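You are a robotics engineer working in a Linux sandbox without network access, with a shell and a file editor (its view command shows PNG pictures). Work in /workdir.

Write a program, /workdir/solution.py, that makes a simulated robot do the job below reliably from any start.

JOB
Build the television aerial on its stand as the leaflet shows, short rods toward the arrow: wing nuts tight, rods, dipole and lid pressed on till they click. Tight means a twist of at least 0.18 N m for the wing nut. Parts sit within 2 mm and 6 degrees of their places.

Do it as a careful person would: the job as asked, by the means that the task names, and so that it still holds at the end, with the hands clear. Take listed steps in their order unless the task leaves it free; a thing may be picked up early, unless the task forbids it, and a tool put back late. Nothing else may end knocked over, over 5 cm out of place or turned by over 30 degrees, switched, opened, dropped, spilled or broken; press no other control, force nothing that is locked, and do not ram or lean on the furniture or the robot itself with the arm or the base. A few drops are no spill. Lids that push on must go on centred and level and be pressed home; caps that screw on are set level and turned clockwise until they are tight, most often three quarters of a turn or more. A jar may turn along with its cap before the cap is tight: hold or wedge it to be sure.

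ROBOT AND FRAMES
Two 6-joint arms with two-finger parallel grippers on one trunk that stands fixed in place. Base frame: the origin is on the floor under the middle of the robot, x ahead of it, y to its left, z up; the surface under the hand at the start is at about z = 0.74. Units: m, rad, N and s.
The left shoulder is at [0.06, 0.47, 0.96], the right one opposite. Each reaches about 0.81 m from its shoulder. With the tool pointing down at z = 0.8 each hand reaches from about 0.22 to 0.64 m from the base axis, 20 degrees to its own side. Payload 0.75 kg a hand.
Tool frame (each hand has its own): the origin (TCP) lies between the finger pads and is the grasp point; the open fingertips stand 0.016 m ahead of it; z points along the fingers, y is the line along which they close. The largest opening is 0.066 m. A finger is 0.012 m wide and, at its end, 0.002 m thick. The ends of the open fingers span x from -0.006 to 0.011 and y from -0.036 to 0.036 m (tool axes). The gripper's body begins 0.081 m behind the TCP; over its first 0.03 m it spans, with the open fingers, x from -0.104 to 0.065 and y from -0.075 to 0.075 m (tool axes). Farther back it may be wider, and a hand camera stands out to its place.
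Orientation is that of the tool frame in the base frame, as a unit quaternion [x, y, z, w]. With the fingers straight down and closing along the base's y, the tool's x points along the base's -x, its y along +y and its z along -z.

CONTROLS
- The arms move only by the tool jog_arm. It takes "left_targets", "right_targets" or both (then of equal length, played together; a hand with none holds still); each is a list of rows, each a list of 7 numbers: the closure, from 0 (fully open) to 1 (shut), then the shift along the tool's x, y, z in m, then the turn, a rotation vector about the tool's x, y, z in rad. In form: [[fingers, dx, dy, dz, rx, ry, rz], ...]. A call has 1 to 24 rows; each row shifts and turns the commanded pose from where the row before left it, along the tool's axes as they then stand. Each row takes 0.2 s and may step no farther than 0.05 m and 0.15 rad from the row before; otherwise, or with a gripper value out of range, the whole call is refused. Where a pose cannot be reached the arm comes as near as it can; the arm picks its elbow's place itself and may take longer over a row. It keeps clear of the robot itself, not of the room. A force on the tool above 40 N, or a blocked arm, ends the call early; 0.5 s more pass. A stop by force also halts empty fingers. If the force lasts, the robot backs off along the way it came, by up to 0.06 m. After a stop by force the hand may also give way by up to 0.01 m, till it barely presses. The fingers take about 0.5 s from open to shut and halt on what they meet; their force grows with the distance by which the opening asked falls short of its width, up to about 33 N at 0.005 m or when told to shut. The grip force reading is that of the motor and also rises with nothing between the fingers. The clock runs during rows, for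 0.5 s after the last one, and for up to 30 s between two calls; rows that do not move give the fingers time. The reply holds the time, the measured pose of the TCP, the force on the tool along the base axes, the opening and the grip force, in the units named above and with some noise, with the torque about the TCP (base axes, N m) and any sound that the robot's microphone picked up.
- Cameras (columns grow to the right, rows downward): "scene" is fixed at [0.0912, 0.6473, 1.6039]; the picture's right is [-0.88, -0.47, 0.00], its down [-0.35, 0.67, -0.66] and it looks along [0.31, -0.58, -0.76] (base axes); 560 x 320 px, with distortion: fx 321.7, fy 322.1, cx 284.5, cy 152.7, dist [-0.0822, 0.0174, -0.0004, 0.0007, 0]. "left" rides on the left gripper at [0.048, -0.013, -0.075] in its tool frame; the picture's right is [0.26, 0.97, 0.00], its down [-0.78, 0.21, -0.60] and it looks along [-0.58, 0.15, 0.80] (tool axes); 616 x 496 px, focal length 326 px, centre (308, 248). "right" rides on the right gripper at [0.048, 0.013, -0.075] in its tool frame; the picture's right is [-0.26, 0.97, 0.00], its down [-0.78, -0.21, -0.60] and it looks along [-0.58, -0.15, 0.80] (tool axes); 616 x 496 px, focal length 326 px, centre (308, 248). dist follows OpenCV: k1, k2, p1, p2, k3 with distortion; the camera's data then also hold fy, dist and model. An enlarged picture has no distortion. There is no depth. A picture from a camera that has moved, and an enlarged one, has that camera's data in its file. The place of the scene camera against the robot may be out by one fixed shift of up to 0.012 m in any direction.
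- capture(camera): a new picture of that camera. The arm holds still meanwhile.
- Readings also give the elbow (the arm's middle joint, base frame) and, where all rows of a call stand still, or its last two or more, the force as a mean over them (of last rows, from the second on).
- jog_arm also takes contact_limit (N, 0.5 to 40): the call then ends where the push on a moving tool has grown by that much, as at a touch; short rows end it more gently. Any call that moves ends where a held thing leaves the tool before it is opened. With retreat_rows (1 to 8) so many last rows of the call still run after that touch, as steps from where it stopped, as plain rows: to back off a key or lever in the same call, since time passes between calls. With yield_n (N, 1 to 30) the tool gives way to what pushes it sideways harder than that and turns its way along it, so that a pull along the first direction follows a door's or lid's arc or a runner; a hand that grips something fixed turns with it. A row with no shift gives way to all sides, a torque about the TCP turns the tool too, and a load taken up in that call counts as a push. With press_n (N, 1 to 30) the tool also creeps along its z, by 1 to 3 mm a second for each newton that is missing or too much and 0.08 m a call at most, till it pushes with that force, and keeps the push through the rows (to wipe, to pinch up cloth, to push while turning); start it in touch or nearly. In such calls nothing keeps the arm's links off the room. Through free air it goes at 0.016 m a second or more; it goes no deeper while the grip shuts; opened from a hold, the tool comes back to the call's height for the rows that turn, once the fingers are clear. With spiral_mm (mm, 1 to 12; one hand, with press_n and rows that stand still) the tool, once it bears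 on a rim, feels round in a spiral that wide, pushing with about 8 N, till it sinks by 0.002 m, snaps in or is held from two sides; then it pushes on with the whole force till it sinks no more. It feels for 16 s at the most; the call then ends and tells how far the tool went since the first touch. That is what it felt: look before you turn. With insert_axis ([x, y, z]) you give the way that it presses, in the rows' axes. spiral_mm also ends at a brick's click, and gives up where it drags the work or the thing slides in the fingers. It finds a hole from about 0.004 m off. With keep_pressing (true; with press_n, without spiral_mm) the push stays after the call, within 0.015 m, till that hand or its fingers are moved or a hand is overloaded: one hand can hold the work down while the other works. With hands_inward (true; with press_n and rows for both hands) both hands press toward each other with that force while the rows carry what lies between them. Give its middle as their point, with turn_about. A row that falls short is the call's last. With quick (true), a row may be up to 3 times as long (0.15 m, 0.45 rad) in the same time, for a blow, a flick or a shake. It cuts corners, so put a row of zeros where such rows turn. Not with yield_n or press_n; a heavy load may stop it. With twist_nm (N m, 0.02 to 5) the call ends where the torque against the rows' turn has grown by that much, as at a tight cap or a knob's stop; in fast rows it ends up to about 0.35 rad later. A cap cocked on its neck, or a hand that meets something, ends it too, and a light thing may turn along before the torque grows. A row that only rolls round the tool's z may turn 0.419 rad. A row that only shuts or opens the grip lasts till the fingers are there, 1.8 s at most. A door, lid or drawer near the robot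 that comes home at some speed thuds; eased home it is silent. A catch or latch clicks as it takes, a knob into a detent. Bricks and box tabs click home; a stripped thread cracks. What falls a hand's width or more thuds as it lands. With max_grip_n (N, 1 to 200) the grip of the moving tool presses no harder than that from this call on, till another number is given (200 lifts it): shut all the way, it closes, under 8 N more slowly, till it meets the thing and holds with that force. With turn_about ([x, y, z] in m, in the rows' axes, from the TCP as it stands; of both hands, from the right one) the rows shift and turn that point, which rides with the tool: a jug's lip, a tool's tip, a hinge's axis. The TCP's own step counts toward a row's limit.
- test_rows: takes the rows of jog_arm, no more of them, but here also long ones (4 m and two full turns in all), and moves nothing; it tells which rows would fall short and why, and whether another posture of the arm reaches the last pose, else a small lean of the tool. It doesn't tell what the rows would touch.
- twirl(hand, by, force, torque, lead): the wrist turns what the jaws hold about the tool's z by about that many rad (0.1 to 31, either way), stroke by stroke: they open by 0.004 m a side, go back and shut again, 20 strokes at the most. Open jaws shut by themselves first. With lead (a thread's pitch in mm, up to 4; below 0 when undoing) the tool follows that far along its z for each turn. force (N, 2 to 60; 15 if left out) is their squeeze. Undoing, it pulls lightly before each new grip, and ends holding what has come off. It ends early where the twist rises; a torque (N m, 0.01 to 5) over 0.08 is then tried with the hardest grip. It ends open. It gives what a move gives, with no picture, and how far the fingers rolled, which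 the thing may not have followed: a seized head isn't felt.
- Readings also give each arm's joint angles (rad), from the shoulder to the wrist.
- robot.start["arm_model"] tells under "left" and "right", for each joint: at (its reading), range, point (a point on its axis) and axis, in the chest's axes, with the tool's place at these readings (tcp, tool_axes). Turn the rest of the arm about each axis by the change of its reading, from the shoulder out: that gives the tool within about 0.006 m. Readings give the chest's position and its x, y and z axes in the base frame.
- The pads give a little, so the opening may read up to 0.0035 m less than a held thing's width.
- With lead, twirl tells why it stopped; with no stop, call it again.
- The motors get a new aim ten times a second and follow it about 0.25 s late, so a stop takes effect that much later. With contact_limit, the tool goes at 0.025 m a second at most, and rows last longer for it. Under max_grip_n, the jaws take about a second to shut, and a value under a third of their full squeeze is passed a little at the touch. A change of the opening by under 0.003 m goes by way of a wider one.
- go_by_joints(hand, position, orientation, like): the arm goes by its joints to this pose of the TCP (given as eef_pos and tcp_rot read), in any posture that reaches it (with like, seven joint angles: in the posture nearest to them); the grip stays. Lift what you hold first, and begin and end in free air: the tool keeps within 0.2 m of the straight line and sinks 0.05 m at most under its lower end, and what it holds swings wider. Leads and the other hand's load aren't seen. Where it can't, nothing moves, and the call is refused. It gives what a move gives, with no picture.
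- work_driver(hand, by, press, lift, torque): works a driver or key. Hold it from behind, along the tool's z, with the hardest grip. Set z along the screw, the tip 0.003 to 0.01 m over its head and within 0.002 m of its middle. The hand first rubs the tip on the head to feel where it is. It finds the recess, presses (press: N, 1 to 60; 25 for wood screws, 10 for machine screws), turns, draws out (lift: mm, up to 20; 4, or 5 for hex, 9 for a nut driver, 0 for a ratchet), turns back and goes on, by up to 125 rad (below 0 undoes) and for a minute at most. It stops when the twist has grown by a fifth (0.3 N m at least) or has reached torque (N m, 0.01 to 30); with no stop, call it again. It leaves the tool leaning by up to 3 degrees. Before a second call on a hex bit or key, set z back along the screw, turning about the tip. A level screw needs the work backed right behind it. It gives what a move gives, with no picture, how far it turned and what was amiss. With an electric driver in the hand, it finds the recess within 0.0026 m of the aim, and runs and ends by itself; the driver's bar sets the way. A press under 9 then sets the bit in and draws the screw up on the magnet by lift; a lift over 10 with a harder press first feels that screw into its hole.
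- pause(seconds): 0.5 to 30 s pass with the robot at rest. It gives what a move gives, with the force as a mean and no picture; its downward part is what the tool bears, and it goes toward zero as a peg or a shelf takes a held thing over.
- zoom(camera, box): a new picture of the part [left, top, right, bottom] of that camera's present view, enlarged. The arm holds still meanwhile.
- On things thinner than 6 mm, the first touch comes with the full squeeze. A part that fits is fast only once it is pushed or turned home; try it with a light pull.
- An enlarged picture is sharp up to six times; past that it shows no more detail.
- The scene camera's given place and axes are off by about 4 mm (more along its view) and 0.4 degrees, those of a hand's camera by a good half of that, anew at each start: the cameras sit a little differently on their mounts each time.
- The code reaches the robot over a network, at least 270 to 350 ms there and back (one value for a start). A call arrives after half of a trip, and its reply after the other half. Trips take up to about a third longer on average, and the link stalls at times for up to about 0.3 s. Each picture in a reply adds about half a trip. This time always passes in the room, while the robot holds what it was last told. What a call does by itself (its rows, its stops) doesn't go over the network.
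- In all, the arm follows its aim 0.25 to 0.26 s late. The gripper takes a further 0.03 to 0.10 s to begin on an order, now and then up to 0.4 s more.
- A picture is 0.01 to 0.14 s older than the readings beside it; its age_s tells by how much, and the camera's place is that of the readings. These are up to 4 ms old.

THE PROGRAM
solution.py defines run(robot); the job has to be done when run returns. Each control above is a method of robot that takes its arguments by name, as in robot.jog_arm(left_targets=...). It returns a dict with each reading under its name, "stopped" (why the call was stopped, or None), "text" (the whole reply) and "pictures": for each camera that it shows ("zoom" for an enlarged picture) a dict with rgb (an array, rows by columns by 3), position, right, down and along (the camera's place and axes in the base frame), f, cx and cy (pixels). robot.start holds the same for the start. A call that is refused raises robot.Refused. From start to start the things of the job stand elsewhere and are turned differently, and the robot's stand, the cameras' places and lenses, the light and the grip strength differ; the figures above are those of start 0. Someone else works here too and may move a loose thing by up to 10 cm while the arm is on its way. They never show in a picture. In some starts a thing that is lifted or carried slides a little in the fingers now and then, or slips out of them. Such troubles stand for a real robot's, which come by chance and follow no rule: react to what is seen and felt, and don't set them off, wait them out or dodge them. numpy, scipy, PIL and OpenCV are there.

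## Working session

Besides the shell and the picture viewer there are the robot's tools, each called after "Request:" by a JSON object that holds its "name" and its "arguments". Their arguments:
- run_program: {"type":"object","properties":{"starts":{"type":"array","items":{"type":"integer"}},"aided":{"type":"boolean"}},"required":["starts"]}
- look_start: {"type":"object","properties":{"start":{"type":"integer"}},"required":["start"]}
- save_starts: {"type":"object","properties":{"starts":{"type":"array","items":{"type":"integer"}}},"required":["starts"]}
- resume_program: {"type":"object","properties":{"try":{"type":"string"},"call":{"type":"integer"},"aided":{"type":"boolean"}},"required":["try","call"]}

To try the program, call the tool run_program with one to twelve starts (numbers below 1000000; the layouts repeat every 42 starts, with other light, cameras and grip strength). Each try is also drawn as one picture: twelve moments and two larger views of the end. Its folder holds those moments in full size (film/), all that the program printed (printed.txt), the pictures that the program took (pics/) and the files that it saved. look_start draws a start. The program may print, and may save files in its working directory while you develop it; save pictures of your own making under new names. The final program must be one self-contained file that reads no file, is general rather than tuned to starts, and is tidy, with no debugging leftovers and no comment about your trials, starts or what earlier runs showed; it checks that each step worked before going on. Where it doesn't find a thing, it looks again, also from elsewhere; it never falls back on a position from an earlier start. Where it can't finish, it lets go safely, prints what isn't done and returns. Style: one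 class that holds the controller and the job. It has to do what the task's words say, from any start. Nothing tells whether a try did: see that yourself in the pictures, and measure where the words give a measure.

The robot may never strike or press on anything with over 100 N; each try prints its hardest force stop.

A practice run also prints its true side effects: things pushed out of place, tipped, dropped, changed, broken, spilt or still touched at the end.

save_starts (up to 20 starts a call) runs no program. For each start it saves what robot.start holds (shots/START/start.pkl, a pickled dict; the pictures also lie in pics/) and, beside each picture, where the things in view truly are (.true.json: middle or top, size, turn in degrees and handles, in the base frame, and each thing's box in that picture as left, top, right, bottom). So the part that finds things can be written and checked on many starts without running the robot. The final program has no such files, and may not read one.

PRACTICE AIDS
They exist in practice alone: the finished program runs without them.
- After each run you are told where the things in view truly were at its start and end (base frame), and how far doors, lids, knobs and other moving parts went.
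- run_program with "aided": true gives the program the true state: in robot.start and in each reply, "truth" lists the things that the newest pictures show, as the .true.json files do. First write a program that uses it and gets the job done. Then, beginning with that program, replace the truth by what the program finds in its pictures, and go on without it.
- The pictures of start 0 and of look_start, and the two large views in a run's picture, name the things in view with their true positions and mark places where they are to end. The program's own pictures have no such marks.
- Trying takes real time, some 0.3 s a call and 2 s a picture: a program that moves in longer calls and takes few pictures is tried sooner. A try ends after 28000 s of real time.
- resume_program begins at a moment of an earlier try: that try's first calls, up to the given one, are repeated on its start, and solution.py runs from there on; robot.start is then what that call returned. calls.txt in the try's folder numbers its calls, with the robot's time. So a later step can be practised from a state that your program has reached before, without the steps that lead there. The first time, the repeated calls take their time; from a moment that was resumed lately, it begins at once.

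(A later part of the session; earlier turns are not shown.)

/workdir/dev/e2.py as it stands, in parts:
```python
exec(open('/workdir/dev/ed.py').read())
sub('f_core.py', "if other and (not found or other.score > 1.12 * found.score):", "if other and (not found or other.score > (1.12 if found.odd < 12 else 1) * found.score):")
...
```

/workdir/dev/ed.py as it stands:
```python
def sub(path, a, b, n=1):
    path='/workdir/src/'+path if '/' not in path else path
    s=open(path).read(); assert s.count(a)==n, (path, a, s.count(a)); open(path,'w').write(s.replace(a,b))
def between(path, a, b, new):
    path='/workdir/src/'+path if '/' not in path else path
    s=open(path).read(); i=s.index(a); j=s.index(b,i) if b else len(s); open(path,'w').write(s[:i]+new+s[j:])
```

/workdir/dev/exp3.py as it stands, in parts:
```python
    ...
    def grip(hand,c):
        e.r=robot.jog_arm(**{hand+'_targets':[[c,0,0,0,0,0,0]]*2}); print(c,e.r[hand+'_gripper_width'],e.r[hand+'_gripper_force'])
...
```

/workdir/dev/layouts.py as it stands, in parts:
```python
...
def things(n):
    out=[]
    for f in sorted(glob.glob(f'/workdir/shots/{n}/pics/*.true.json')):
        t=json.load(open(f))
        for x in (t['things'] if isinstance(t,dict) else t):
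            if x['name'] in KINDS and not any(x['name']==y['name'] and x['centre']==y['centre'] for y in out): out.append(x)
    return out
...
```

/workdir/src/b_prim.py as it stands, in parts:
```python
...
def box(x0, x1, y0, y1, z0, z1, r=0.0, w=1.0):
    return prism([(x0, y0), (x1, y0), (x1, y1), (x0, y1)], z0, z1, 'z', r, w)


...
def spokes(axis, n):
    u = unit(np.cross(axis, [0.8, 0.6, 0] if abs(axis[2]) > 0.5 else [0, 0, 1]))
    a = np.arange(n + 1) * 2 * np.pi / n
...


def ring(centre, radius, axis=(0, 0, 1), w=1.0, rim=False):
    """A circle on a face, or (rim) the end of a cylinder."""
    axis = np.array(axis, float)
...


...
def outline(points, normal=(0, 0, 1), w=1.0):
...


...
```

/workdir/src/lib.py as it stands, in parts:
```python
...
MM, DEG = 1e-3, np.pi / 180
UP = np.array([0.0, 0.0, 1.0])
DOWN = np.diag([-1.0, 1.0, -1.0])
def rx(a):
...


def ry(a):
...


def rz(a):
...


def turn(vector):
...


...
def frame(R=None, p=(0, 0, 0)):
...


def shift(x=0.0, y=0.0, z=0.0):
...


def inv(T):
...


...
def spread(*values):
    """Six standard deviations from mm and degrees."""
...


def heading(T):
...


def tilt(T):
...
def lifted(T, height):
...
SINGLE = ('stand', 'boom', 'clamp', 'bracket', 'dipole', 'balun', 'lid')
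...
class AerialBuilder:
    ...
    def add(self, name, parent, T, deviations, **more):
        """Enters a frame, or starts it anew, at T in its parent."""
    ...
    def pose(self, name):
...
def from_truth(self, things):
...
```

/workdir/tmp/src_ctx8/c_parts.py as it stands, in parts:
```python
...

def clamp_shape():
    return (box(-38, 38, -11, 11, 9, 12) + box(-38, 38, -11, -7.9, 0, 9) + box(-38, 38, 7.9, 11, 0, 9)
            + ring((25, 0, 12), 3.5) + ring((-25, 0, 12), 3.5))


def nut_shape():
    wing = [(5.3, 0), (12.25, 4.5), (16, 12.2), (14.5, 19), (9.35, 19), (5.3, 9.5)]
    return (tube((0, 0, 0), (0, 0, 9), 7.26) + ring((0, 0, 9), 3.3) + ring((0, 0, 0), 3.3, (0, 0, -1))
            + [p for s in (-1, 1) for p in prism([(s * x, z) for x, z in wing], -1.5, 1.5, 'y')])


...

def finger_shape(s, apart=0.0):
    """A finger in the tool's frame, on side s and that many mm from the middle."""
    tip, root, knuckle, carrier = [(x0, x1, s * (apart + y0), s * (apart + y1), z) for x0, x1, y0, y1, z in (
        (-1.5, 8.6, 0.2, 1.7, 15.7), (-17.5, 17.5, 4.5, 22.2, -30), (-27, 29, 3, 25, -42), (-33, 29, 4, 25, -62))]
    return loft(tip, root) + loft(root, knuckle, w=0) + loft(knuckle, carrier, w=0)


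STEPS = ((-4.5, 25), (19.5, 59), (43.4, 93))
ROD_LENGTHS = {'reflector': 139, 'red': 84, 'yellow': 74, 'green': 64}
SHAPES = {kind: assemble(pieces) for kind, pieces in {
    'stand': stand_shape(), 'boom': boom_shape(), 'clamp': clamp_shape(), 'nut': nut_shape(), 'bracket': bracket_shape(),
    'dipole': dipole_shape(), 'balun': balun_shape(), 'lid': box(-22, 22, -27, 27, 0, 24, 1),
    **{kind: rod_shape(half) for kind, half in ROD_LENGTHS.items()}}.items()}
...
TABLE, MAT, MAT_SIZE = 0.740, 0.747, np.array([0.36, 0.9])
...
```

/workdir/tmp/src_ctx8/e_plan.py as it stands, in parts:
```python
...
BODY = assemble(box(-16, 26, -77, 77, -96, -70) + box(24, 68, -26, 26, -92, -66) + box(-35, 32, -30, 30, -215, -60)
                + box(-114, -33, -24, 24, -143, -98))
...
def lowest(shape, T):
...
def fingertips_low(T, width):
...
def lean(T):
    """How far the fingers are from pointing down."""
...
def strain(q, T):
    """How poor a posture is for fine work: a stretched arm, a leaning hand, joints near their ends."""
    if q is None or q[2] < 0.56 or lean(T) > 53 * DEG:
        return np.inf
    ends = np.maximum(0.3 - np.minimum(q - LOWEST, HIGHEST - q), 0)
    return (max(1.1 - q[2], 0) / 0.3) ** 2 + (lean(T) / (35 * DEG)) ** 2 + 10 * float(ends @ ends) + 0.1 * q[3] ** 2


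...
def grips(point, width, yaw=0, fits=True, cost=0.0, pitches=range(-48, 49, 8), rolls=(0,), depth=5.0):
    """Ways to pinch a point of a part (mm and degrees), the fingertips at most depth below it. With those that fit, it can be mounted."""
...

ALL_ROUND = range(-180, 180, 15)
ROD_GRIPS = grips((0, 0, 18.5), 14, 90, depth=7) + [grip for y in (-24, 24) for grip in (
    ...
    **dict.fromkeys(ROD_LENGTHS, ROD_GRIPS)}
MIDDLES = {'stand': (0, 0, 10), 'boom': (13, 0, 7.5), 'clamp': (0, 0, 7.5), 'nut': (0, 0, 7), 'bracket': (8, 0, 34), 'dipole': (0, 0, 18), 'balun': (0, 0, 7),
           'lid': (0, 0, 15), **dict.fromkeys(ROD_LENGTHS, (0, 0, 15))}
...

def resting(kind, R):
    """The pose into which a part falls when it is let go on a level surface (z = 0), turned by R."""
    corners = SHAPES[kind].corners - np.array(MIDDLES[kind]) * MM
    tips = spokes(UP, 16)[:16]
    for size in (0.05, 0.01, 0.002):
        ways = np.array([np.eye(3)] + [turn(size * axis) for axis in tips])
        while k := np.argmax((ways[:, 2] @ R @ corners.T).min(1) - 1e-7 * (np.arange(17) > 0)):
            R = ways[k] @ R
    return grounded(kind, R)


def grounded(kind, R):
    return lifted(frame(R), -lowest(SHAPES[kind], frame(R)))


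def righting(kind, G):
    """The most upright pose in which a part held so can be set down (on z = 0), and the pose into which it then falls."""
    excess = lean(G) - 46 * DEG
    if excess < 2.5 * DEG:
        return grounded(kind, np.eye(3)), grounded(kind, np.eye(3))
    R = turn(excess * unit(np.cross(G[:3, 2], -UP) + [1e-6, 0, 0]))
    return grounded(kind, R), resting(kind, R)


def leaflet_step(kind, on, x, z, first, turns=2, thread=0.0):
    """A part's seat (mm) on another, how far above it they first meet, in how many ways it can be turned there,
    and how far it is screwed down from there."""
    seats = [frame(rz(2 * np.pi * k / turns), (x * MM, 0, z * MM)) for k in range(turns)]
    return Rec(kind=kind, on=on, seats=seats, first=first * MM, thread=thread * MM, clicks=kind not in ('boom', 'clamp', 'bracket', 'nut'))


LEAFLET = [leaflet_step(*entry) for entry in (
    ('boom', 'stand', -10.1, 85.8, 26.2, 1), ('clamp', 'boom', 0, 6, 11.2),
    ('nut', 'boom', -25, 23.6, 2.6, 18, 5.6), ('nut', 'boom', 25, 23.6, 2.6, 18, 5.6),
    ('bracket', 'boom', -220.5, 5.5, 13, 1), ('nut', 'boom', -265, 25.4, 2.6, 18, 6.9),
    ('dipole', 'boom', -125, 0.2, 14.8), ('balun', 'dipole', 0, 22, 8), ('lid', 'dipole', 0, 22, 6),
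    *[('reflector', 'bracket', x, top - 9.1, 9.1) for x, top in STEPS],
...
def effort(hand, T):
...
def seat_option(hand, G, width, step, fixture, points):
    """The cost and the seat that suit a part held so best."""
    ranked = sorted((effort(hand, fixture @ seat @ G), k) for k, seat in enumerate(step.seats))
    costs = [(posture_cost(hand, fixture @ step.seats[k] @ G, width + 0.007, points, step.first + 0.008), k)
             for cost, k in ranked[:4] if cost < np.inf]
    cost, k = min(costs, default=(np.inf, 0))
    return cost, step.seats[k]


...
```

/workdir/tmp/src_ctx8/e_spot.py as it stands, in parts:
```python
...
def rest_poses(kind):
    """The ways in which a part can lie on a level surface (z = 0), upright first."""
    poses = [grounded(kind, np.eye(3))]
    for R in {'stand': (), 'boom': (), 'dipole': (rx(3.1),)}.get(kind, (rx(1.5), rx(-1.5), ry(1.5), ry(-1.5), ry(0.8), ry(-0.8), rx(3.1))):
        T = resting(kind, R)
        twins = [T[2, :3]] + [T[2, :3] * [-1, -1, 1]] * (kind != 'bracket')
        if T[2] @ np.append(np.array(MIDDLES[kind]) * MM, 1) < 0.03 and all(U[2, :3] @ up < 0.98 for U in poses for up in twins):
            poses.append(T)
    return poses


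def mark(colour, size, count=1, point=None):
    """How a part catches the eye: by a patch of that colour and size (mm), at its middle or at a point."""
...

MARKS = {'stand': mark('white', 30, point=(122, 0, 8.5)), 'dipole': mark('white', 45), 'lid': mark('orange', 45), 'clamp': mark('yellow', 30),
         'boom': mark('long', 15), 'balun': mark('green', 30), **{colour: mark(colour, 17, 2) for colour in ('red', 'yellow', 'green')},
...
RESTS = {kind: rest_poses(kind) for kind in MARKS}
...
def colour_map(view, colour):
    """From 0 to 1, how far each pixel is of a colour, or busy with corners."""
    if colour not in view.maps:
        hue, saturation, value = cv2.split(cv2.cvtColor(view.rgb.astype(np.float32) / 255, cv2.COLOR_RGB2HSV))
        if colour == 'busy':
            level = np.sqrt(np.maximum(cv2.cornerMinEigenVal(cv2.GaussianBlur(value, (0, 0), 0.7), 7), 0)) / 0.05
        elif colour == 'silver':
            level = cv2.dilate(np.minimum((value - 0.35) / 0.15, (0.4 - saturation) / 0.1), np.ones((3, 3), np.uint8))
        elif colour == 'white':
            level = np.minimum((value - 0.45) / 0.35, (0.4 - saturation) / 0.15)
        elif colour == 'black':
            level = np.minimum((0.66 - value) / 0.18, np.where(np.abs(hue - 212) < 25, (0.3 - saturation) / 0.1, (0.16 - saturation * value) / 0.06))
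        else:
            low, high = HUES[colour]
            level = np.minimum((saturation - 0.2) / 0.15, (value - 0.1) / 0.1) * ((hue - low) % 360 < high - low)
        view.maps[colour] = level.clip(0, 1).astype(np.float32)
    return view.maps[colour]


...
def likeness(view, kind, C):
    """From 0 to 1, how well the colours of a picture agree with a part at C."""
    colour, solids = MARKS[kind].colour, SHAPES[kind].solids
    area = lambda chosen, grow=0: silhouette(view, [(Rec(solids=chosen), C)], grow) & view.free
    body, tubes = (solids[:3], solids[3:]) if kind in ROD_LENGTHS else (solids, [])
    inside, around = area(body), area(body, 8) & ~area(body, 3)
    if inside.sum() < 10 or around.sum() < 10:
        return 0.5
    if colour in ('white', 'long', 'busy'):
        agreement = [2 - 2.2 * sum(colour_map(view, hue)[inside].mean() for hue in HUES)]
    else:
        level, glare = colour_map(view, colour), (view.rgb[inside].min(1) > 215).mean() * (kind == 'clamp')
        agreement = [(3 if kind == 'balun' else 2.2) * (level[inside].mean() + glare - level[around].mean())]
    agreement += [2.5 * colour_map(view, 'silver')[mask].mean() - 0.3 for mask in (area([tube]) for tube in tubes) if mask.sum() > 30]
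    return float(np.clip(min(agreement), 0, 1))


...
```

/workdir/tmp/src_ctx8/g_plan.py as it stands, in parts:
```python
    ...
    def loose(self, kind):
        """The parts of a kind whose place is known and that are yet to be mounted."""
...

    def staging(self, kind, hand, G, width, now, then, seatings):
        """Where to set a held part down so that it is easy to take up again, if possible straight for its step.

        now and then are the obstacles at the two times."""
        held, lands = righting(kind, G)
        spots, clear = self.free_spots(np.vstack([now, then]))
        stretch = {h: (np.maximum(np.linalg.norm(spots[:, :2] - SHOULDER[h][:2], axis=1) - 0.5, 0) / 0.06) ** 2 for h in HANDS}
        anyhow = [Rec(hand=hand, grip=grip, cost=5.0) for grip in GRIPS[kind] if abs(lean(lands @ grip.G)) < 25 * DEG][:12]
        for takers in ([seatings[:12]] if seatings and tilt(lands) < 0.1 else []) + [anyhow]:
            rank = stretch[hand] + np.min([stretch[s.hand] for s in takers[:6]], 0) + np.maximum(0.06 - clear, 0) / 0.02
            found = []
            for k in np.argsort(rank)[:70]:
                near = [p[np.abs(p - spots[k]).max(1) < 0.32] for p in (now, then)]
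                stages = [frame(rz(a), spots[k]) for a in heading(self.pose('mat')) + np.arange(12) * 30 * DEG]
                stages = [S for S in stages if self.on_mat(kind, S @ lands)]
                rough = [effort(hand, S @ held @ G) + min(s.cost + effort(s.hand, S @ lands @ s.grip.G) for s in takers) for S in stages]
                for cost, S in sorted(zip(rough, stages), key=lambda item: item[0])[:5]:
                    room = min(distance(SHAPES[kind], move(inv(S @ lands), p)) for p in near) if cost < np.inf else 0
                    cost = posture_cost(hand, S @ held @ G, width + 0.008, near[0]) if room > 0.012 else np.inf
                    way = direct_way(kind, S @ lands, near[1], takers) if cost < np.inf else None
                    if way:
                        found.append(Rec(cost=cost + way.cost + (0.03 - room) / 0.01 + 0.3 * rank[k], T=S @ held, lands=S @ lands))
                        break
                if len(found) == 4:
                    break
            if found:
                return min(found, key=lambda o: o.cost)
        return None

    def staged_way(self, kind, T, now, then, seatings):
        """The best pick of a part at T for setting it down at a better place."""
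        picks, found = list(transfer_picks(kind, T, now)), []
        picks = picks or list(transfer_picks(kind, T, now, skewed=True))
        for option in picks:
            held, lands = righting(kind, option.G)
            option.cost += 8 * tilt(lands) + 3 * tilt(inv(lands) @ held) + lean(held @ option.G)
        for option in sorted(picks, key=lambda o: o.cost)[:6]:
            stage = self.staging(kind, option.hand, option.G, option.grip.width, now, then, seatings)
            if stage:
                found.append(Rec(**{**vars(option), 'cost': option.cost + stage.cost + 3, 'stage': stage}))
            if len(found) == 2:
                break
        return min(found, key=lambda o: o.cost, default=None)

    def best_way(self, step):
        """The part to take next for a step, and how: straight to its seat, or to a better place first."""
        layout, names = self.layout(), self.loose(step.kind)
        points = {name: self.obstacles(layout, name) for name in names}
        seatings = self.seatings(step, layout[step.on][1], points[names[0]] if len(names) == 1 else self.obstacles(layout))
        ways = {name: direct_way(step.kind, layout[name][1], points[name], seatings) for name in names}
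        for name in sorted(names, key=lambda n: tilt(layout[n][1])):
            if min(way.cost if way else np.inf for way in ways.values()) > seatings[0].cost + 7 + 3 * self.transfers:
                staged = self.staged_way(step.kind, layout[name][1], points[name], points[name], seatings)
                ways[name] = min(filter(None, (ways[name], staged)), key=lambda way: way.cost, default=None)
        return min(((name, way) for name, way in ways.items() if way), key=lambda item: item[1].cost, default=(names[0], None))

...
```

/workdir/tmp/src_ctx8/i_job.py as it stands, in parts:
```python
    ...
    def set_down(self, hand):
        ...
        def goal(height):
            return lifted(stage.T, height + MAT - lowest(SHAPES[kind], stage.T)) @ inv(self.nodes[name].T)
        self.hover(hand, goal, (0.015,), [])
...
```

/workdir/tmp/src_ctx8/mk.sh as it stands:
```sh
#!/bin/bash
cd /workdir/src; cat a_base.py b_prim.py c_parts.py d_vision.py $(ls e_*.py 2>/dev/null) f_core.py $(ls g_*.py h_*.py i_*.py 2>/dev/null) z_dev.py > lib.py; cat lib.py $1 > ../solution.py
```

```bash
cd /workdir; for f in $(grep -l -E "thud|left the tool" runs/*/log.txt); do echo == $f; grep -E "thud|left the tool" -B3 $f | grep -v -E "fit |wide " | cut -c1-150; done; grep -c gripped runs/0[23]*/log.txt | awk -F: '$2>0' | tr '\n' ' '
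```

```text
== runs/028_start2/log.txt
[551] wiggled [-2.4  0.8 14.2  1.1  1.  -0.1] F [-1.6, 2.6, 8.0] M [-0.05, 0.03, -0.03] w 0.0137 33.3 lag [0. 0. 0. 0. 0. 0.] tool [457.1  92.2 888.9]
[552]    TRUTH {'name': 'wing nut', 'centre': [0.46, 0.1, 0.865], 'yaw': -97.0, 'tilt': 0, 'foot_top_z': [0.856, 0.875]}
[552]    TRUTH {'name': 'wing nut', 'centre': [0.459, 0.1, 0.88], 'yaw': 170.0, 'tilt': 2, 'foot_top_z': [0.87, 0.89]}
[554]    reply jog_arm None ['heard: thud']
== runs/028_start3/log.txt
[458] stroke 0 twist 0.11 off [ -1.7   4.5   3.2  -0.5  -0.6 106.7] F [-0.7, 2.1, 5.4] M [-0.15, -0.03, 0.09] w 0.0184 2.5 lag [  3.   2. -21.   3.  1
[459]    TRUTH {'name': 'wing nut', 'centre': [0.46, 0.0, 0.865], 'yaw': -6.0, 'tilt': 0, 'foot_top_z': [0.856, 0.875]}
[461] stroke 1 twist 0.07 off [ -1.5   3.2   3.3  -0.4  -0.6 107.1] F [1.0, 2.6, 2.6] M [-0.13, -0.03, 0.05] w 0.0186 2.2 lag [  2.   2. -22.   2.  11
[463]    reply jog_arm stopped in row 11 (right hand): the held thing left the tool; the commanded pose is now the measured one ['stopped in row 11 (r
== runs/032_start3/log.txt
[171] stroke 3 twist 0.04 off [-1.2  0.8 -3.3  1.1  0.3  0. ] F [2.7, 4.6, 5.1] M [0.04, -0.16, 0.01] w 0.0116 0.9 lag [ -1.   1. -19.  -3.   2.  -5.]
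[173] stroke 4 twist 0.06 off [-1.  -0.6 -0.3  1.2  0.2  0. ] F [-5.9, -5.6, 1.1] M [0.03, -0.14, 0.04] w 0.012 3.0 lag [  1.   1. -10.  -3.   7. -15.
[175] stroke 5 twist 0.03 off [-0.8  1.8 -2.6  0.6  0.1  0. ] F [1.8, 2.3, 2.8] M [0.0, -0.04, 0.02] w 0.0111 0.1 lag [  0.  -2. -15.  -4.   1.  -2.] 
[177]    reply jog_arm stopped in row 5 (right hand): the held thing left the tool; the commanded pose is now the measured one ['stopped in row 5 (rig
== runs/032_start4/log.txt
[75] gripped F [-0.7, 1.7, 4.2] M [0.22, 0.08, -0.01] w 0.0144 33.0 lag [ -1. -13.   2.  -0.   3.   1.] tool [344.3  78.5 765.4]
[76] mount boom left cost 1.5 ['stand']
[76] travel left 34 spare 0 [14. 26.]
[77]    reply jog_arm stopped in row 11 (left hand): the held thing left the tool; the commanded pose is now the measured one ['stopped in row 11 (lef
== runs/033_start1/log.txt
[358]    back off [-0.1 -1.2 -1.1 -1.4 -0.7 -0. ] F [-6.5, -7.3, 0.2] M [0.06, -0.09, -0.01] w 0.0413 0.1 lag [ 2.  3. -5.  4.  9.  6.] tool [501.5  -
[359] stroke 2 twist 0.13 off [-1.3 -1.9  0.9  1.5 -0.3  0. ] F [-6.7, -6.3, 3.9] M [-0.16, 0.0, 0.08] w 0.0162 0.0 lag [ 1.  2.  5.  5. 12. -6.] tool
[360]    back off [-0.7 -0.3  0.4 -1.3 -0.7 -0. ] F [-4.8, -6.6, -1.3] M [0.05, -0.11, -0.01] w 0.042 0.0 lag [ 2.  1.  1.  4.  1. 11.] tool [501.3  -
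[361]    reply jog_arm stopped in row 7 (right hand): the held thing left the tool; the commanded pose is now the measured one ['stopped in row 7 (rig
== runs/033_start3/log.txt
[225] tighten twist 0.08 at 1.86 off [ 9.7 -3.5  1.8  1.3  0.4  0. ] F [-6.5, -2.0, -1.4] M [0.16, -0.14, 0.07] w 0.0192 2.7 lag [ 14.  -2.   2.  12. 
[226] tighten twist 0.07 at 2.03 off [10.1 -4.4  1.7  1.3  0.3  0. ] F [-5.6, 0.9, 0.3] M [0.1, -0.2, 0.04] w 0.0187 0.7 lag [ 14.  -2.   2.  13.  -9.
[227]    back off [ 0.4 -0.9 -0.1 -0.4  0.1 -0. ] F [1.5, 2.6, 0.7] M [0.01, -0.04, -0.02] w 0.0418 0.1 lag [ -3.  -4.   7.   1. -13.  -6.] tool [456.
[228]    reply jog_arm stopped in row 4 (right hand): the held thing left the tool; the commanded pose is now the measured one ['stopped in row 4 (rig
== runs/033_start5/log.txt
[151] gripped F [-0.1, -0.6, 5.9] M [-0.06, 0.05, -0.02] w 0.022 33.0 lag [  3.  -4. -16.   4.   9.  -1.] tool [348.9 110.4 765.2]
[152] mount clamp left cost 0.4 ['boom', 'stand']
[152] travel left 33 spare 0 [14. 17.]
[153]    reply jog_arm stopped in row 11 (left hand): the held thing left the tool; the commanded pose is now the measured one ['heard: thud', 'stoppe
runs/027_start2/log.txt:4 runs/027_start6/log.txt:2 runs/028_start1/log.txt:6 runs/028_start2/log.txt:7 runs/028_start3/log.txt:7 runs/032_start2/log.txt:2 runs/032_start3/log.txt:4 runs/032_start4/log.txt:3 runs/032_start6/log.txt:5 runs/033_start1/log.txt:10 runs/033_start2/log.txt:8 runs/033_start3/log.txt:8 runs/033_start5/log.txt:9 runs/034_start3/log.txt:6 
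```

```bash
cd /workdir; rm -f tmp/a.png; ls runs/033_start5/pics/*png | sed -n '/173_left/,+6p'; python - <<'E'
import cv2,numpy as np,glob
P=sorted(glob.glob('runs/033_start5/pics/*_left.png')); i=P.index('runs/033_start5/pics/173_left.png')
ims=[cv2.imread(p) for p in P[i+1:i+5]]+[cv2.imread('runs/033_start5/pics/227_left.png'),cv2.imread('runs/033_start5/pics/230_left.png')]
cv2.imwrite('tmp/a.png',np.vstack([np.hstack(ims[:3]),np.hstack(ims[3:])]))
E
```

```text
runs/033_start5/pics/173_left.png
runs/033_start5/pics/181_left.png
runs/033_start5/pics/183_left.png
runs/033_start5/pics/185_left.png
runs/033_start5/pics/187_left.png
runs/033_start5/pics/189_left.png
runs/033_start5/pics/191_left.png
```

View /workdir/tmp/a.png

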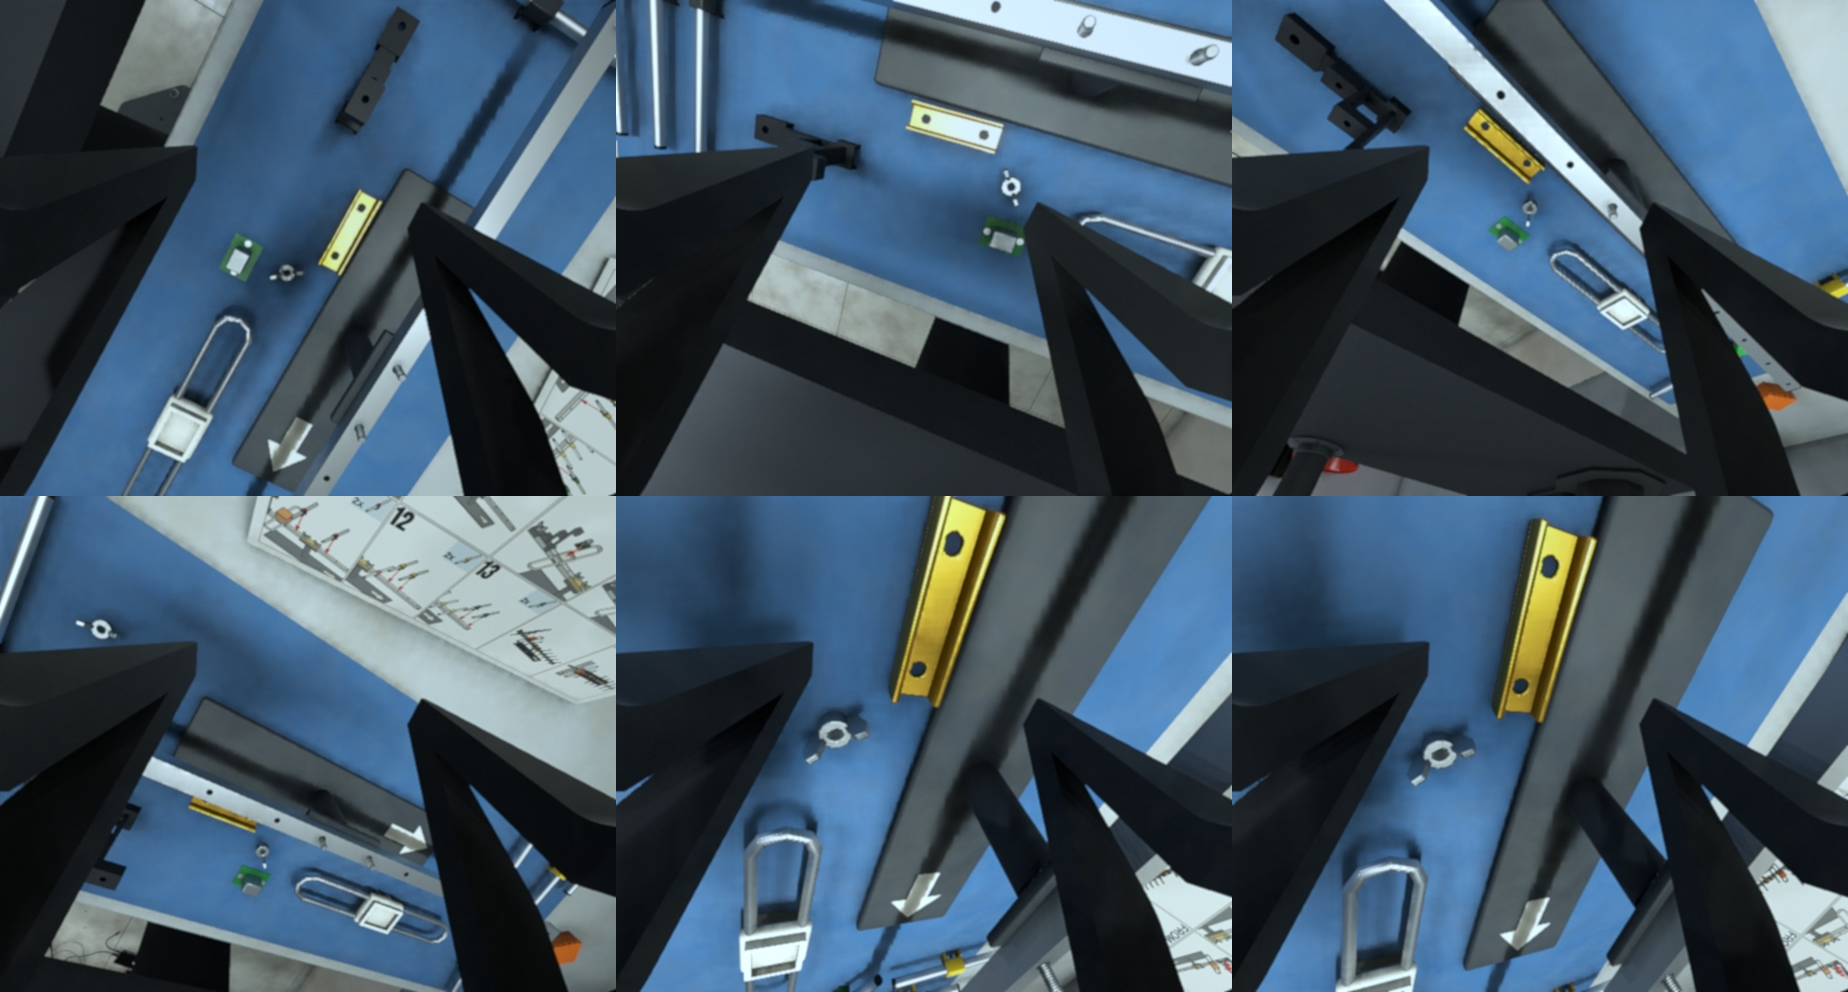

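```bash
cd /workdir; python - <<'E'
import cv2,numpy as np
for p,pts in (('181',[(350,225),(345,240),(365,203)]),('183',[(305,117),(340,125),(360,130)]),('062',None)):
    im=cv2.imread(f'runs/033_start5/pics/{p}_left.png'); h=cv2.cvtColor(im.astype(np.float32)/255,cv2.COLOR_BGR2HSV)
    for x,y in pts or [(318,130),(305,190),(310,170)]: print(p,im[y,x][::-1],h[y,x].round(2))
E
diff <(sed -n '/def seek/,/def find_stand/p' runs/033_start5/solution.py) <(sed -n '/def seek/,/def find_stand/p' src/h_seek.py); cat dev/s1.py; cat dev/p1.py
```

```text
181 [212 238 192] [93.91  0.19  0.93]
181 [212 237 191] [92.61  0.19  0.93]
181 [210 232 156] [77.37  0.33  0.91]
183 [187 202 157] [80.    0.22  0.79]
183 [217 244 249] [1.8938e+02 1.3000e-01 9.8000e-01]
183 [218 245 255] [1.9622e+02 1.5000e-01 1.0000e+00]
062 [71 73 75] [2.1e+02 5.0e-02 2.9e-01]
062 [223 233 118] [65.22  0.49  0.91]
062 [223 250 190] [87.    0.24  0.98]
import sys
exec(open('/workdir/src/lib.py').read())
LOG=[]
def log(*a): LOG.append(' '.join(map(str,a)))
AerialBuilder.trace_fit=lambda *a: None
def load(n):
    d=pickle.load(open(f'/workdir/runs/026_start{n}/survey.pkl','rb')); b=AerialBuilder(Rec(start=d['start'])); T=[]
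    for t in [t for s in d['shots'] for t in s['truth']]:
        if t['name'] in KINDS and not any(t['name']==y['name'] and norm(np.subtract(t['centre'],y['centre']))<0.01 for y in T): T.append(t)
    return b,d['shots'],T
def show(b,s):
    b.note_joints(s['hand'],s['q']); b.reply={**b.reply,s['hand']+'_gripper_width':s['width']}
    return b.view_of(s['hand'],dict(rgb=s['rgb'],f=s['f'],cx=s['c'][0]+.5,cy=s['c'][1]+.5))
def centre(kind,T):
    c=SHAPES[kind].corners; return move(T,(c.min(0)+c.max(0))/2)
if __name__=='__main__':
    for n in map(int,sys.argv[1:]):
        b,shots,T=load(n); t0=time.process_time(); LOG.clear()
        views=[b.keep(show(b,s),i) for i,s in enumerate(shots)]; b.find_mat(views); left=b.recognise(views,10); log('LEFT',[(s.place[:2]*1e3).astype(int).tolist() for s in [s for s in left if any(map(b.missing,s.kinds))][:12]]); L=b.layout(); bad=[]; errs=[]
        for t in T:
            k=KINDS[t['name']]
            d,P=min([(norm(centre(k,P)-t['centre']),P) for kk,P in L.values() if kk==k] or [(9,np.eye(4))],key=lambda x:x[0])
            yaw=abs(wrap(heading(P)-t['yaw']*DEG,np.pi if k not in('boom','stand','bracket') else 2*np.pi))/DEG
            if d>0.02 or (yaw>8 and t['tilt']<30) or abs(tilt(P)/DEG-t['tilt'])>10: bad.append(f"{k} {t['centre'][:2]} t{t['tilt']}: d{d*1e3:.0f} y{yaw:.0f} t{tilt(P)/DEG:.0f}")
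            else: errs.append(d*1e3)
        print(n,f'{time.process_time()-t0:.0f}s found',len(L),f'doubt {mm(b.doubt("lid"))[:2]} err {np.mean(errs):.1f} max {np.max(errs):.1f}',bad,[m for k in MARKS for m in b.missing(k)],((b.pose('mat')[:2,3]-b.pose('stand')[:2,3])*1e3).round(),flush=True)
        open(f'/workdir/tmp/s1_{n}.log','w').write('\n'.join(LOG))
        ims=[]
        for v in views: ims.append(overlay(v,[(SHAPES[k],inv(b.pose(v.camera))@P,v.fingers,(0,0,255)) for k,P in L.values()]))
        cv2.imwrite(f'/workdir/tmp/s1_{n}.jpg',np.vstack([np.hstack(ims[i:i+4]) for i in (0,4,8)]))
import sys
exec(open('/workdir/dev/layouts.py').read().split("if __name__")[0])
def fake(n):
    b=AerialBuilder.__new__(AerialBuilder); b.nodes={}; b.P=np.zeros((0,0)); from_truth(b,things(n)); b.mounted=[]; b.steps=list(LEAFLET)
    S=b.pose('stand'); b.add('mat',None,shift(S[0,3]-0.035,S[1,3],MAT),spread(1,1,1,1,1,1)); return b
for n in map(int,sys.argv[1:]):
    b=fake(n); t0=time.process_time(); out=[]
    for step in LEAFLET:
        t1=time.process_time(); b.transfers=0
        if not [k for k,v in b.nodes.items() if v.kind==step.kind and k not in b.mounted]:
            k=step.kind if step.kind in SINGLE else f'{step.kind} x{len(b.mounted)}'
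        else:
            for tries in range(4):
                k,w=b.best_way(step)
                if not w:
                    out.append(f'{step.kind} NONE'); k=[k for k,v in b.nodes.items() if v.kind==step.kind and k not in b.mounted][0]; break
                if w.stage is None:
                    moved=False
                    for o in list(b.nodes):
                        if o not in b.mounted and o not in ('stand',k):
                            c=b.clearing(o,k)
                            if c: b.nodes[o].T=c.stage.lands; out.append(f'PRE {o} {c.hand[0]}{c.skew if any(c.skew) else ""} {c.cost:.0f}'); moved=True
                    out.append(f'{step.kind[:4]} {w.hand[0]} {w.cost:.1f}'); break
                b.nodes[k].T=w.stage.lands; b.transfers+=1; out.append(f'({w.hand[0]}{w.skew if any(w.skew) else ""} {w.cost:.0f})')
        if time.process_time()-t1>8: out[-1]+=f'[{time.process_time()-t1:.0f}s]'
        b.add(k,None,b.pose(step.on)@step.seats[0],spread(1,1,1,1,1,1),kind=step.kind); b.mounted.append(k)
    print(n,f'{time.process_time()-t0:.0f}s',' '.join(out),flush=True)
```

```bash
cd /workdir; python - <<'E'
exec(open('/workdir/dev/ed.py').read())
# shapes
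between('src/c_parts.py','def clamp_shape():','def nut_shape():','''def clamp_shape():
    return (box(-37.5, 37.5, -11.1, 11.1, 9, 12) + box(-37.5, 37.5, -11.1, -7.9, 0, 9) + box(-37.5, 37.5, 7.9, 11.1, 0, 9)
            + [p for x in (-25, 25) for p in ring((x, 0, 12), 3.7, w=2) + ring((x, 0, 9), 3.7, (0, 0, -1), 2)])


''')
sub('src/c_parts.py',"""def finger_shape(s, apart=0.0):""","""def lid_shape():
    return box(-22, 22, -27, 27, 0, 24, 1) + outline([(x, y, 0) for x, y in ((19, 24), (-19, 24), (-19, -24), (19, -24))], (0, 0, -1))


def finger_shape(s, apart=0.0):""")
sub('src/c_parts.py',"'lid': box(-22, 22, -27, 27, 0, 24, 1)","'lid': lid_shape()")
# colour
sub('src/e_spot.py',"'clamp': mark('yellow', 30)","'clamp': mark('brass', 30)")
sub('src/e_spot.py',"""        elif colour == 'white':
""","""        elif colour == 'brass':
            level = np.maximum(colour_map(view, 'yellow'), (view.rgb[..., 0] - 175.0) / 30)
        elif colour == 'white':
""")
sub('src/e_spot.py',"""        level, glare = colour_map(view, colour), (view.rgb[inside].min(1) > 215).mean() * (kind == 'clamp')
        agreement = [(3 if kind == 'balun' else 2.2) * (level[inside].mean() + glare - level[around].mean())]""",
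"""        contrast = colour_map(view, colour)[inside].mean() - colour_map(view, 'yellow' if colour == 'brass' else colour)[around].mean()
        agreement = [(3 if kind == 'balun' else 2.2) * contrast]""")
sub('src/e_spot.py',"{'stand': (), 'boom': (), 'dipole': (rx(3.1),)}","{'stand': (), 'boom': (), 'dipole': (ry(1.5), rx(3.1))}")
# grips
between('src/e_plan.py','ALL_ROUND = range(-180, 180, 15)','MIDDLES =','''def pinches(point, width, axis):
    """Ways from all round to pinch a point of a part along one of its axes, for a part that has fallen over."""
    pitches = [pitch for pitch in range(-180, 180, 15) if abs(pitch) > 48 or axis == 'z']
    return grips(point, width, 90 * (axis == 'x'), False, 0.5, pitches, (90 * (axis == 'z'),))


ALL_ROUND = range(-180, 180, 15)
ROD_GRIPS = grips((0, 0, 18.5), 14, 90, depth=7) + [grip for y in (-24, 24) for grip in (
    grips((0, y, 16), 9.7, 90, cost=2.0, pitches=range(-32, 33, 16), rolls=(-15, 0, 15), depth=8)
    + grips((0, y, 16), 9.7, 90, False, 0.5, pitches=(-24, 0, 24), rolls=[r for r in ALL_ROUND if abs(r) > 15]))]
GRIPS = {
    'boom': grips((8, 0, 8.5), 15, depth=6) + pinches((8, 0, 7.5), 15, 'z'),
    'clamp': grips((0, 0, 7.5), 22.2) + pinches((0, 0, 6), 12, 'z') + [
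        grip for x in (-29, 29) for grip in grips((x, 0, 7.5), 22.2, fits=False, cost=0.7) + pinches((x, 0, 6), 22.2, 'y')],
    'nut': grips((0, 0, 5), 14.5, depth=3.8) + grips((0, 0, 12), 32, 90, False, 0.5, ALL_ROUND) + pinches((0, 0, 4.5), 14.5, 'y'),
    'bracket': grips((-4.5, 0, 21), 14.8) + grips((19.5, 0, 53), 14.8, cost=0.7) + [
        grip for x, top in STEPS[1:] for grip in pinches((x, 0, top - 6), 14.8, 'y') + pinches((x + 3, 0, top - 6), 12, 'z')]
        + grips((43.4, 0, 87), 24, 90, False, 0.5, ALL_ROUND),
    'dipole': grips((0, 0, 20), 44.6, 90, depth=3.5) + grips((0, 0, 20), 54, cost=0.5, depth=3.7)
        + pinches((0, 0, 18.4), 44.6, 'x') + pinches((0, 0, 18.4), 54, 'y'),
    'balun': grips((0, 0, 15), 16, 90, depth=6) + grips((0, 0, 15), 21.2, depth=6)
        + pinches((0, 0, 11), 16, 'x') + pinches((0, 0, 11), 21.2, 'y') + pinches((0, 0, 0.6), 28, 'x') + pinches((0, 0, 0.6), 38, 'y'),
    'lid': grips((0, 0, 14), 44, 90, depth=7) + grips((0, 0, 14), 54, cost=0.5, depth=7)
        + pinches((0, 0, 12), 44, 'x') + pinches((0, 0, 12), 54, 'y'),
    **dict.fromkeys(ROD_LENGTHS, ROD_GRIPS)}
''')
between('src/e_plan.py','def righting(kind, G):','def leaflet_step(','''def righting(kind, G, width):
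    """How to set a part that is held so down on z = 0, for it to end most nearly upright: that pose, the one that it falls into, the cost."""
    upright = grounded(kind, np.eye(3))
    options = [Rec(held=upright, lands=upright, cost=lean(G))] if lean(G) < 48.5 * DEG else []
    for bearing, drop in itertools.product(() if options else np.arange(8) * np.pi / 4, (0, 0.012)):
        turns = {slant: ry(slant) @ rz(bearing) @ DOWN @ G[:3, :3].T for slant in np.arange(10, 71, 5) * DEG}
        for slant in sorted(turns, key=lambda slant: -turns[slant][2, 2]):
            held = lifted(grounded(kind, turns[slant]), drop)
            if lowest(BODY, held @ G) > 0.007 and fingertips_low(held @ G, width + 0.008) > 0.001:
                lands = max((resting(kind, ry(error) @ turns[slant]) for error in (-6 * DEG, 3 * DEG)), key=tilt)
                options.append(Rec(held=held, lands=lands, cost=8 * tilt(lands) + 3 * tilt(inv(lands) @ held) + slant + drop / 0.008))
                break
    return sorted(options, key=lambda option: option.cost)


''')
sub('src/e_plan.py',"lean(T) > 53 * DEG:\n        return np.inf\n    ends","lean(T) > 72 * DEG:\n        return np.inf\n    ends")
sub('src/e_plan.py',"clicks=kind not in ('boom', 'clamp', 'bracket', 'nut'))","clicks=kind in ('dipole', 'lid', *ROD_LENGTHS))")
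sub('src/e_plan.py',"""    ranked = sorted((effort(hand, fixture @ seat @ G), k) for k, seat in enumerate(step.seats))
""","""    ranked = sorted((effort(hand, fixture @ seat @ G), k) for k, seat in enumerate(step.seats) if lean(G) < 53 * DEG)
""")
sub('src/g_plan.py','''    def staging(self, kind, hand, G, width, now, then, seatings):
        """Where to set a held part down so that it is easy to take up again, if possible straight for its step.

        now and then are the obstacles at the two times."""
        held, lands = righting(kind, G)
''','''    def staging(self, kind, hand, G, width, now, then, seatings):
        """Where and how to set a held part down, the more upright the better."""
        stages = (self.stage_for(kind, hand, G, width, way, now, then, seatings) for way in righting(kind, G, width)[:3])
        return next(filter(None, stages), None)

    def stage_for(self, kind, hand, G, width, setting, now, then, seatings):
        """Where to set a held part down so that it is easy to take up again, if possible straight for its step.

        now and then are the obstacles at the two times."""
        held, lands = setting.held, setting.lands
''')
sub('src/g_plan.py',"Rec(cost=cost + way.cost + (0.03 - room)","Rec(cost=setting.cost + cost + way.cost + (0.03 - room)")
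between('src/g_plan.py',"        for option in picks:\n","    def best_way(",'''        righted = lambda option: min((way.cost for way in righting(kind, option.G, option.grip.width)), default=np.inf)
        for option in sorted(sorted(picks, key=lambda o: o.cost)[:40], key=lambda o: o.cost + righted(o))[:6]:
            stage = self.staging(kind, option.hand, option.G, option.grip.width, now, then, seatings)
            if stage:
                found.append(Rec(**{**vars(option), 'cost': option.cost + stage.cost + 3, 'stage': stage}))
            if len(found) == 2:
                break
        return min(found, key=lambda o: o.cost, default=None)

''')
sub('src/i_job.py',"return lifted(stage.T, height + MAT - lowest(SHAPES[kind], stage.T)) @ inv(self.nodes[name].T)","return lifted(stage.T, height) @ inv(self.nodes[name].T)")
E
./src/mk.sh t12.py; cat > dev/p4.py <<'E'
import sys
exec(open('/workdir/dev/layouts.py').read().split("if __name__")[0])
def fake(n):
    b=AerialBuilder.__new__(AerialBuilder); b.nodes={}; b.P=np.zeros((0,0)); from_truth(b,things(n)); b.mounted=[]; b.steps=list(LEAFLET); b.cleared=[]
    S=b.pose('stand'); b.add('mat',None,shift(S[0,3]-0.035,S[1,3],MAT),spread(1,1,1,1,1,1)); return b
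rng=np.random.default_rng(1)
for kind in sys.argv[2:]:
  for rest in RESTS[kind][1:] if kind!='boom' else [grounded('boom',rx(np.pi/2))]:
    b=fake(int(sys.argv[1])); t0=time.process_time()
    for step in LEAFLET:
        if step.kind==kind: break
        k=b.loose(step.kind)[0]; b.add(k,None,b.pose(step.on)@step.seats[0],spread(1,1,1,1,1,1),kind=step.kind); b.mounted.append(k)
    names=b.loose(kind); k=names[0]
    for o in names[1:]: b.nodes[o].kind=None
    S=b.pose('stand'); P=b.pose(k)
    b.nodes[k].T=frame(rz(rng.uniform(0,6.3) if kind!='boom' else heading(P)),(*P[:2,3],MAT))@rest; out=[]; b.transfers=0
    for tries in range(4):
        k,w=b.best_way(step)
        if not w: out.append('NONE'); break
        if w.stage is None: out.append(f'direct {w.cost:.1f}'); break
        out.append(f'({w.hand[0]} w{w.grip.width*1e3:.0f} pick lean {lean(b.pose(k)@w.G)/DEG:.0f} set lean {lean(w.stage.T@w.G)/DEG:.0f} held t{tilt(w.stage.T)/DEG:.0f} h{(lowest(SHAPES[kind],w.stage.T)-MAT)*1e3:.0f} lands t{tilt(w.stage.lands)/DEG:.0f} c{w.cost:.0f})')
        b.nodes[k].T=w.stage.lands; b.transfers+=1
    print(kind,rest[2,:3].round(2),f'{time.process_time()-t0:.0f}s',*out,flush=True)
E
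export OMP_NUM_THREADS=1 OPENBLAS_NUM_THREADS=1; (timeout 500 python dev/p4.py 2 boom clamp nut bracket > tmp/o1 2>&1 & timeout 500 python dev/p4.py 2 dipole balun lid reflector green > tmp/o2 2>&1; wait); cat tmp/o1 tmp/o2
```

```text
Traceback (most recent call last):
  File "/workdir/dev/p4.py", line 18, in <module>
    k,w=b.best_way(step)
        ~~~~~~~~~~^^^^^^
  File "<string>", line 1443, in best_way
  File "<string>", line 1428, in staged_way
  File "<string>", line 1391, in staging
  File "<string>", line 1390, in <genexpr>
  File "<string>", line 1402, in stage_for
ValueError: zero-size array to reduction operation minimum which has no identity
dipole [-1.    0.    0.07] 1s NONE
dipole [-0.  0. -1.] 4s (r w45 pick lean 30 set lean 70 held t80 h0 lands t0 c15) direct 0.7
balun [ 0.    0.91 -0.41] 6s (l w28 pick lean 21 set lean 50 held t117 h0 lands t108 c29) (l w38 pick lean 3 set lean 55 held t66 h0 lands t0 c11) direct 0.0
balun [-0.95  0.   -0.31] 8s (l w38 pick lean 24 set lean 65 held t68 h12 lands t0 c24) direct 0.0
balun [-0.  0. -1.] 16s (l w38 pick lean 30 set lean 45 held t105 h0 lands t108 c30) (l w38 pick lean 3 set lean 55 held t66 h0 lands t0 c11) direct 0.0
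lid [ 0.  1. -0.] 2s (r w44 pick lean 30 set lean 65 held t55 h12 lands t61 c26) direct 2.6
lid [-1.  0. -0.] 4s (r w54 pick lean 50 set lean 35 held t17 h0 lands t0 c13) direct 0.5
lid [-0.  0. -1.] 9s (r w44 pick lean 31 set lean 55 held t97 h-0 lands t90 c28) (r w44 pick lean 42 set lean 48 held t0 h0 lands t0 c8) direct 0.5
reflector [-1.  0. -0.] 4s (l w10 pick lean 28 set lean 60 held t17 h0 lands t0 c12) direct 2.5
reflector [-0.  0. -1.] 7s (l w10 pick lean 24 set lean 70 held t92 h0 lands t90 c28) (l w10 pick lean 28 set lean 55 held t22 h0 lands t0 c11) direct 2.5
Traceback (most recent call last):
  File "/workdir/dev/p4.py", line 12, in <module>
    k=b.loose(step.kind)[0]; b.add(k,None,b.pose(step.on)@step.seats[0],spread(1,1,1,1,1,1),kind=step.kind); b.mounted.append(k)
      ~~~~~~~~~~~~~~~~~~^^^
IndexError: list index out of range
```

```bash
cd /workdir; python - <<'E'
exec(open('/workdir/dev/ed.py').read())
between('src/e_plan.py','def resting(kind, R):','def grounded(','''def resting(kind, R):
    """The pose into which a part falls when it is let go on a level surface (z = 0), turned by R."""
    corners = SHAPES[kind].corners - np.array(MIDDLES[kind]) * MM
    for size in (0.05, 0.01, 0.002):
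        tips = np.array([np.eye(3)] + [turn(size * axis) for axis in spokes(UP, 16)[:16]])
        rolls = np.array([turn(size * axis) for axis in np.vstack([np.eye(3), -np.eye(3)])])
        for _ in range(200):
            ways = np.vstack([tips @ R, R @ rolls])
            best = np.argmax((ways[:, 2] @ corners.T).min(1) - 1e-7 * (np.arange(len(ways)) > 0))
            R = ways[best]
            if not best:
                break
    return grounded(kind, R)


''')
sub('src/e_plan.py',"pinches((0, 0, 18.4), 54, 'y'),","pinches((0, 0, 18.4), 54, 'y') + pinches((14, 9.5, 14), 28, 'z') + pinches((-14, 9.5, 14), 28, 'z'),")
sub('src/g_plan.py',"""        anyhow = [Rec(hand=hand, grip=grip, cost=5.0) for grip in GRIPS[kind] if abs(lean(lands @ grip.G)) < 25 * DEG][:12]
""","""        anyhow = [Rec(hand=hand, grip=grip, cost=5.0) for grip in sorted(GRIPS[kind], key=lambda grip: lean(lands @ grip.G))[:16]]
""")
sub('dev/p4.py',"        k=b.loose(step.kind)[0]; b.add","        k=(b.loose(step.kind) or [step.kind if step.kind in SINGLE else f'x{len(b.mounted)}'])[0]; b.add")
sub('dev/p4.py',"    names=b.loose(kind); k=names[0]","    names=b.loose(kind)\n    if not names: print(kind,'not in truth'); break\n    k=names[0]")
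E
./src/mk.sh t12.py; export OMP_NUM_THREADS=1 OPENBLAS_NUM_THREADS=1; (timeout 500 python dev/p4.py 2 boom clamp nut bracket > tmp/o1 2>&1 & timeout 500 python dev/p4.py 2 dipole balun lid reflector green > tmp/o2 2>&1; wait); cat tmp/o1 tmp/o2
```

```text
boom [0. 1. 0.] 11s (r w15 pick lean 30 set lean 70 held t48 h0 lands t0 c15) direct 0.0
clamp [ 0.  1. -0.] 2s (l w12 pick lean 15 set lean 50 held t40 h0 lands t0 c9) direct 0.0
clamp [ 0. -0. -1.] 3s (l w22 pick lean 30 set lean 60 held t90 h0 lands t90 c28) direct 6.6
nut [-0.25  0.97 -0.  ] 3s (l w32 pick lean 7 set lean 60 held t30 h12 lands t0 c14) direct 0.0
nut [ 0. -0. -1.] 29s (l w14 pick lean 0 set lean 60 held t120 h12 lands t0 c16) direct 0.0
bracket [ 0.    1.   -0.05] 2s (l w12 pick lean 30 set lean 70 held t48 h0 lands t0 c15) direct 0.1
bracket [ 0.   -1.   -0.05] 3s (l w24 pick lean 18 set lean 70 held t5 h0 lands t0 c10) direct 0.1
bracket [ 0.68 -0.   -0.74] 4s (l w15 pick lean 32 set lean 70 held t35 h0 lands t0 c12) direct 0.1
dipole [-1.  0.  0.] 6s (r w28 pick lean 0 set lean 55 held t35 h0 lands t0 c10) direct 0.7
dipole [ 0. -0. -1.] 5s (r w45 pick lean 30 set lean 70 held t80 h0 lands t0 c16) direct 0.8
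balun [ 0.    0.91 -0.41] 6s (l w28 pick lean 21 set lean 50 held t117 h0 lands t108 c29) (l w38 pick lean 3 set lean 50 held t55 h0 lands t0 c10) direct 0.0
balun [-0.95  0.   -0.31] 7s (l w21 pick lean 20 set lean 65 held t58 h12 lands t0 c18) direct 0.0
balun [ 0. -0. -1.] 17s (l w38 pick lean 30 set lean 45 held t105 h0 lands t108 c30) (l w38 pick lean 3 set lean 50 held t55 h0 lands t0 c9) direct 0.0
lid [ 0.  1. -0.] 4s (r w44 pick lean 30 set lean 60 held t104 h0 lands t90 c29) (r w54 pick lean 0 set lean 55 held t35 h0 lands t0 c10) direct 0.5
lid [-1.  0. -0.] 4s (r w54 pick lean 50 set lean 35 held t17 h0 lands t0 c13) direct 0.5
lid [ 0. -0. -1.] 5s (r w44 pick lean 31 set lean 60 held t92 h0 lands t90 c28) direct 5.3
reflector [-1.  0. -0.] 5s (l w10 pick lean 28 set lean 60 held t17 h0 lands t0 c12) direct 2.5
reflector [ 0. -0. -1.] 10s (l w10 pick lean 15 set lean 70 held t99 h0 lands t90 c28) (l w10 pick lean 28 set lean 60 held t17 h0 lands t0 c12) direct 2.5
green not in truth
```

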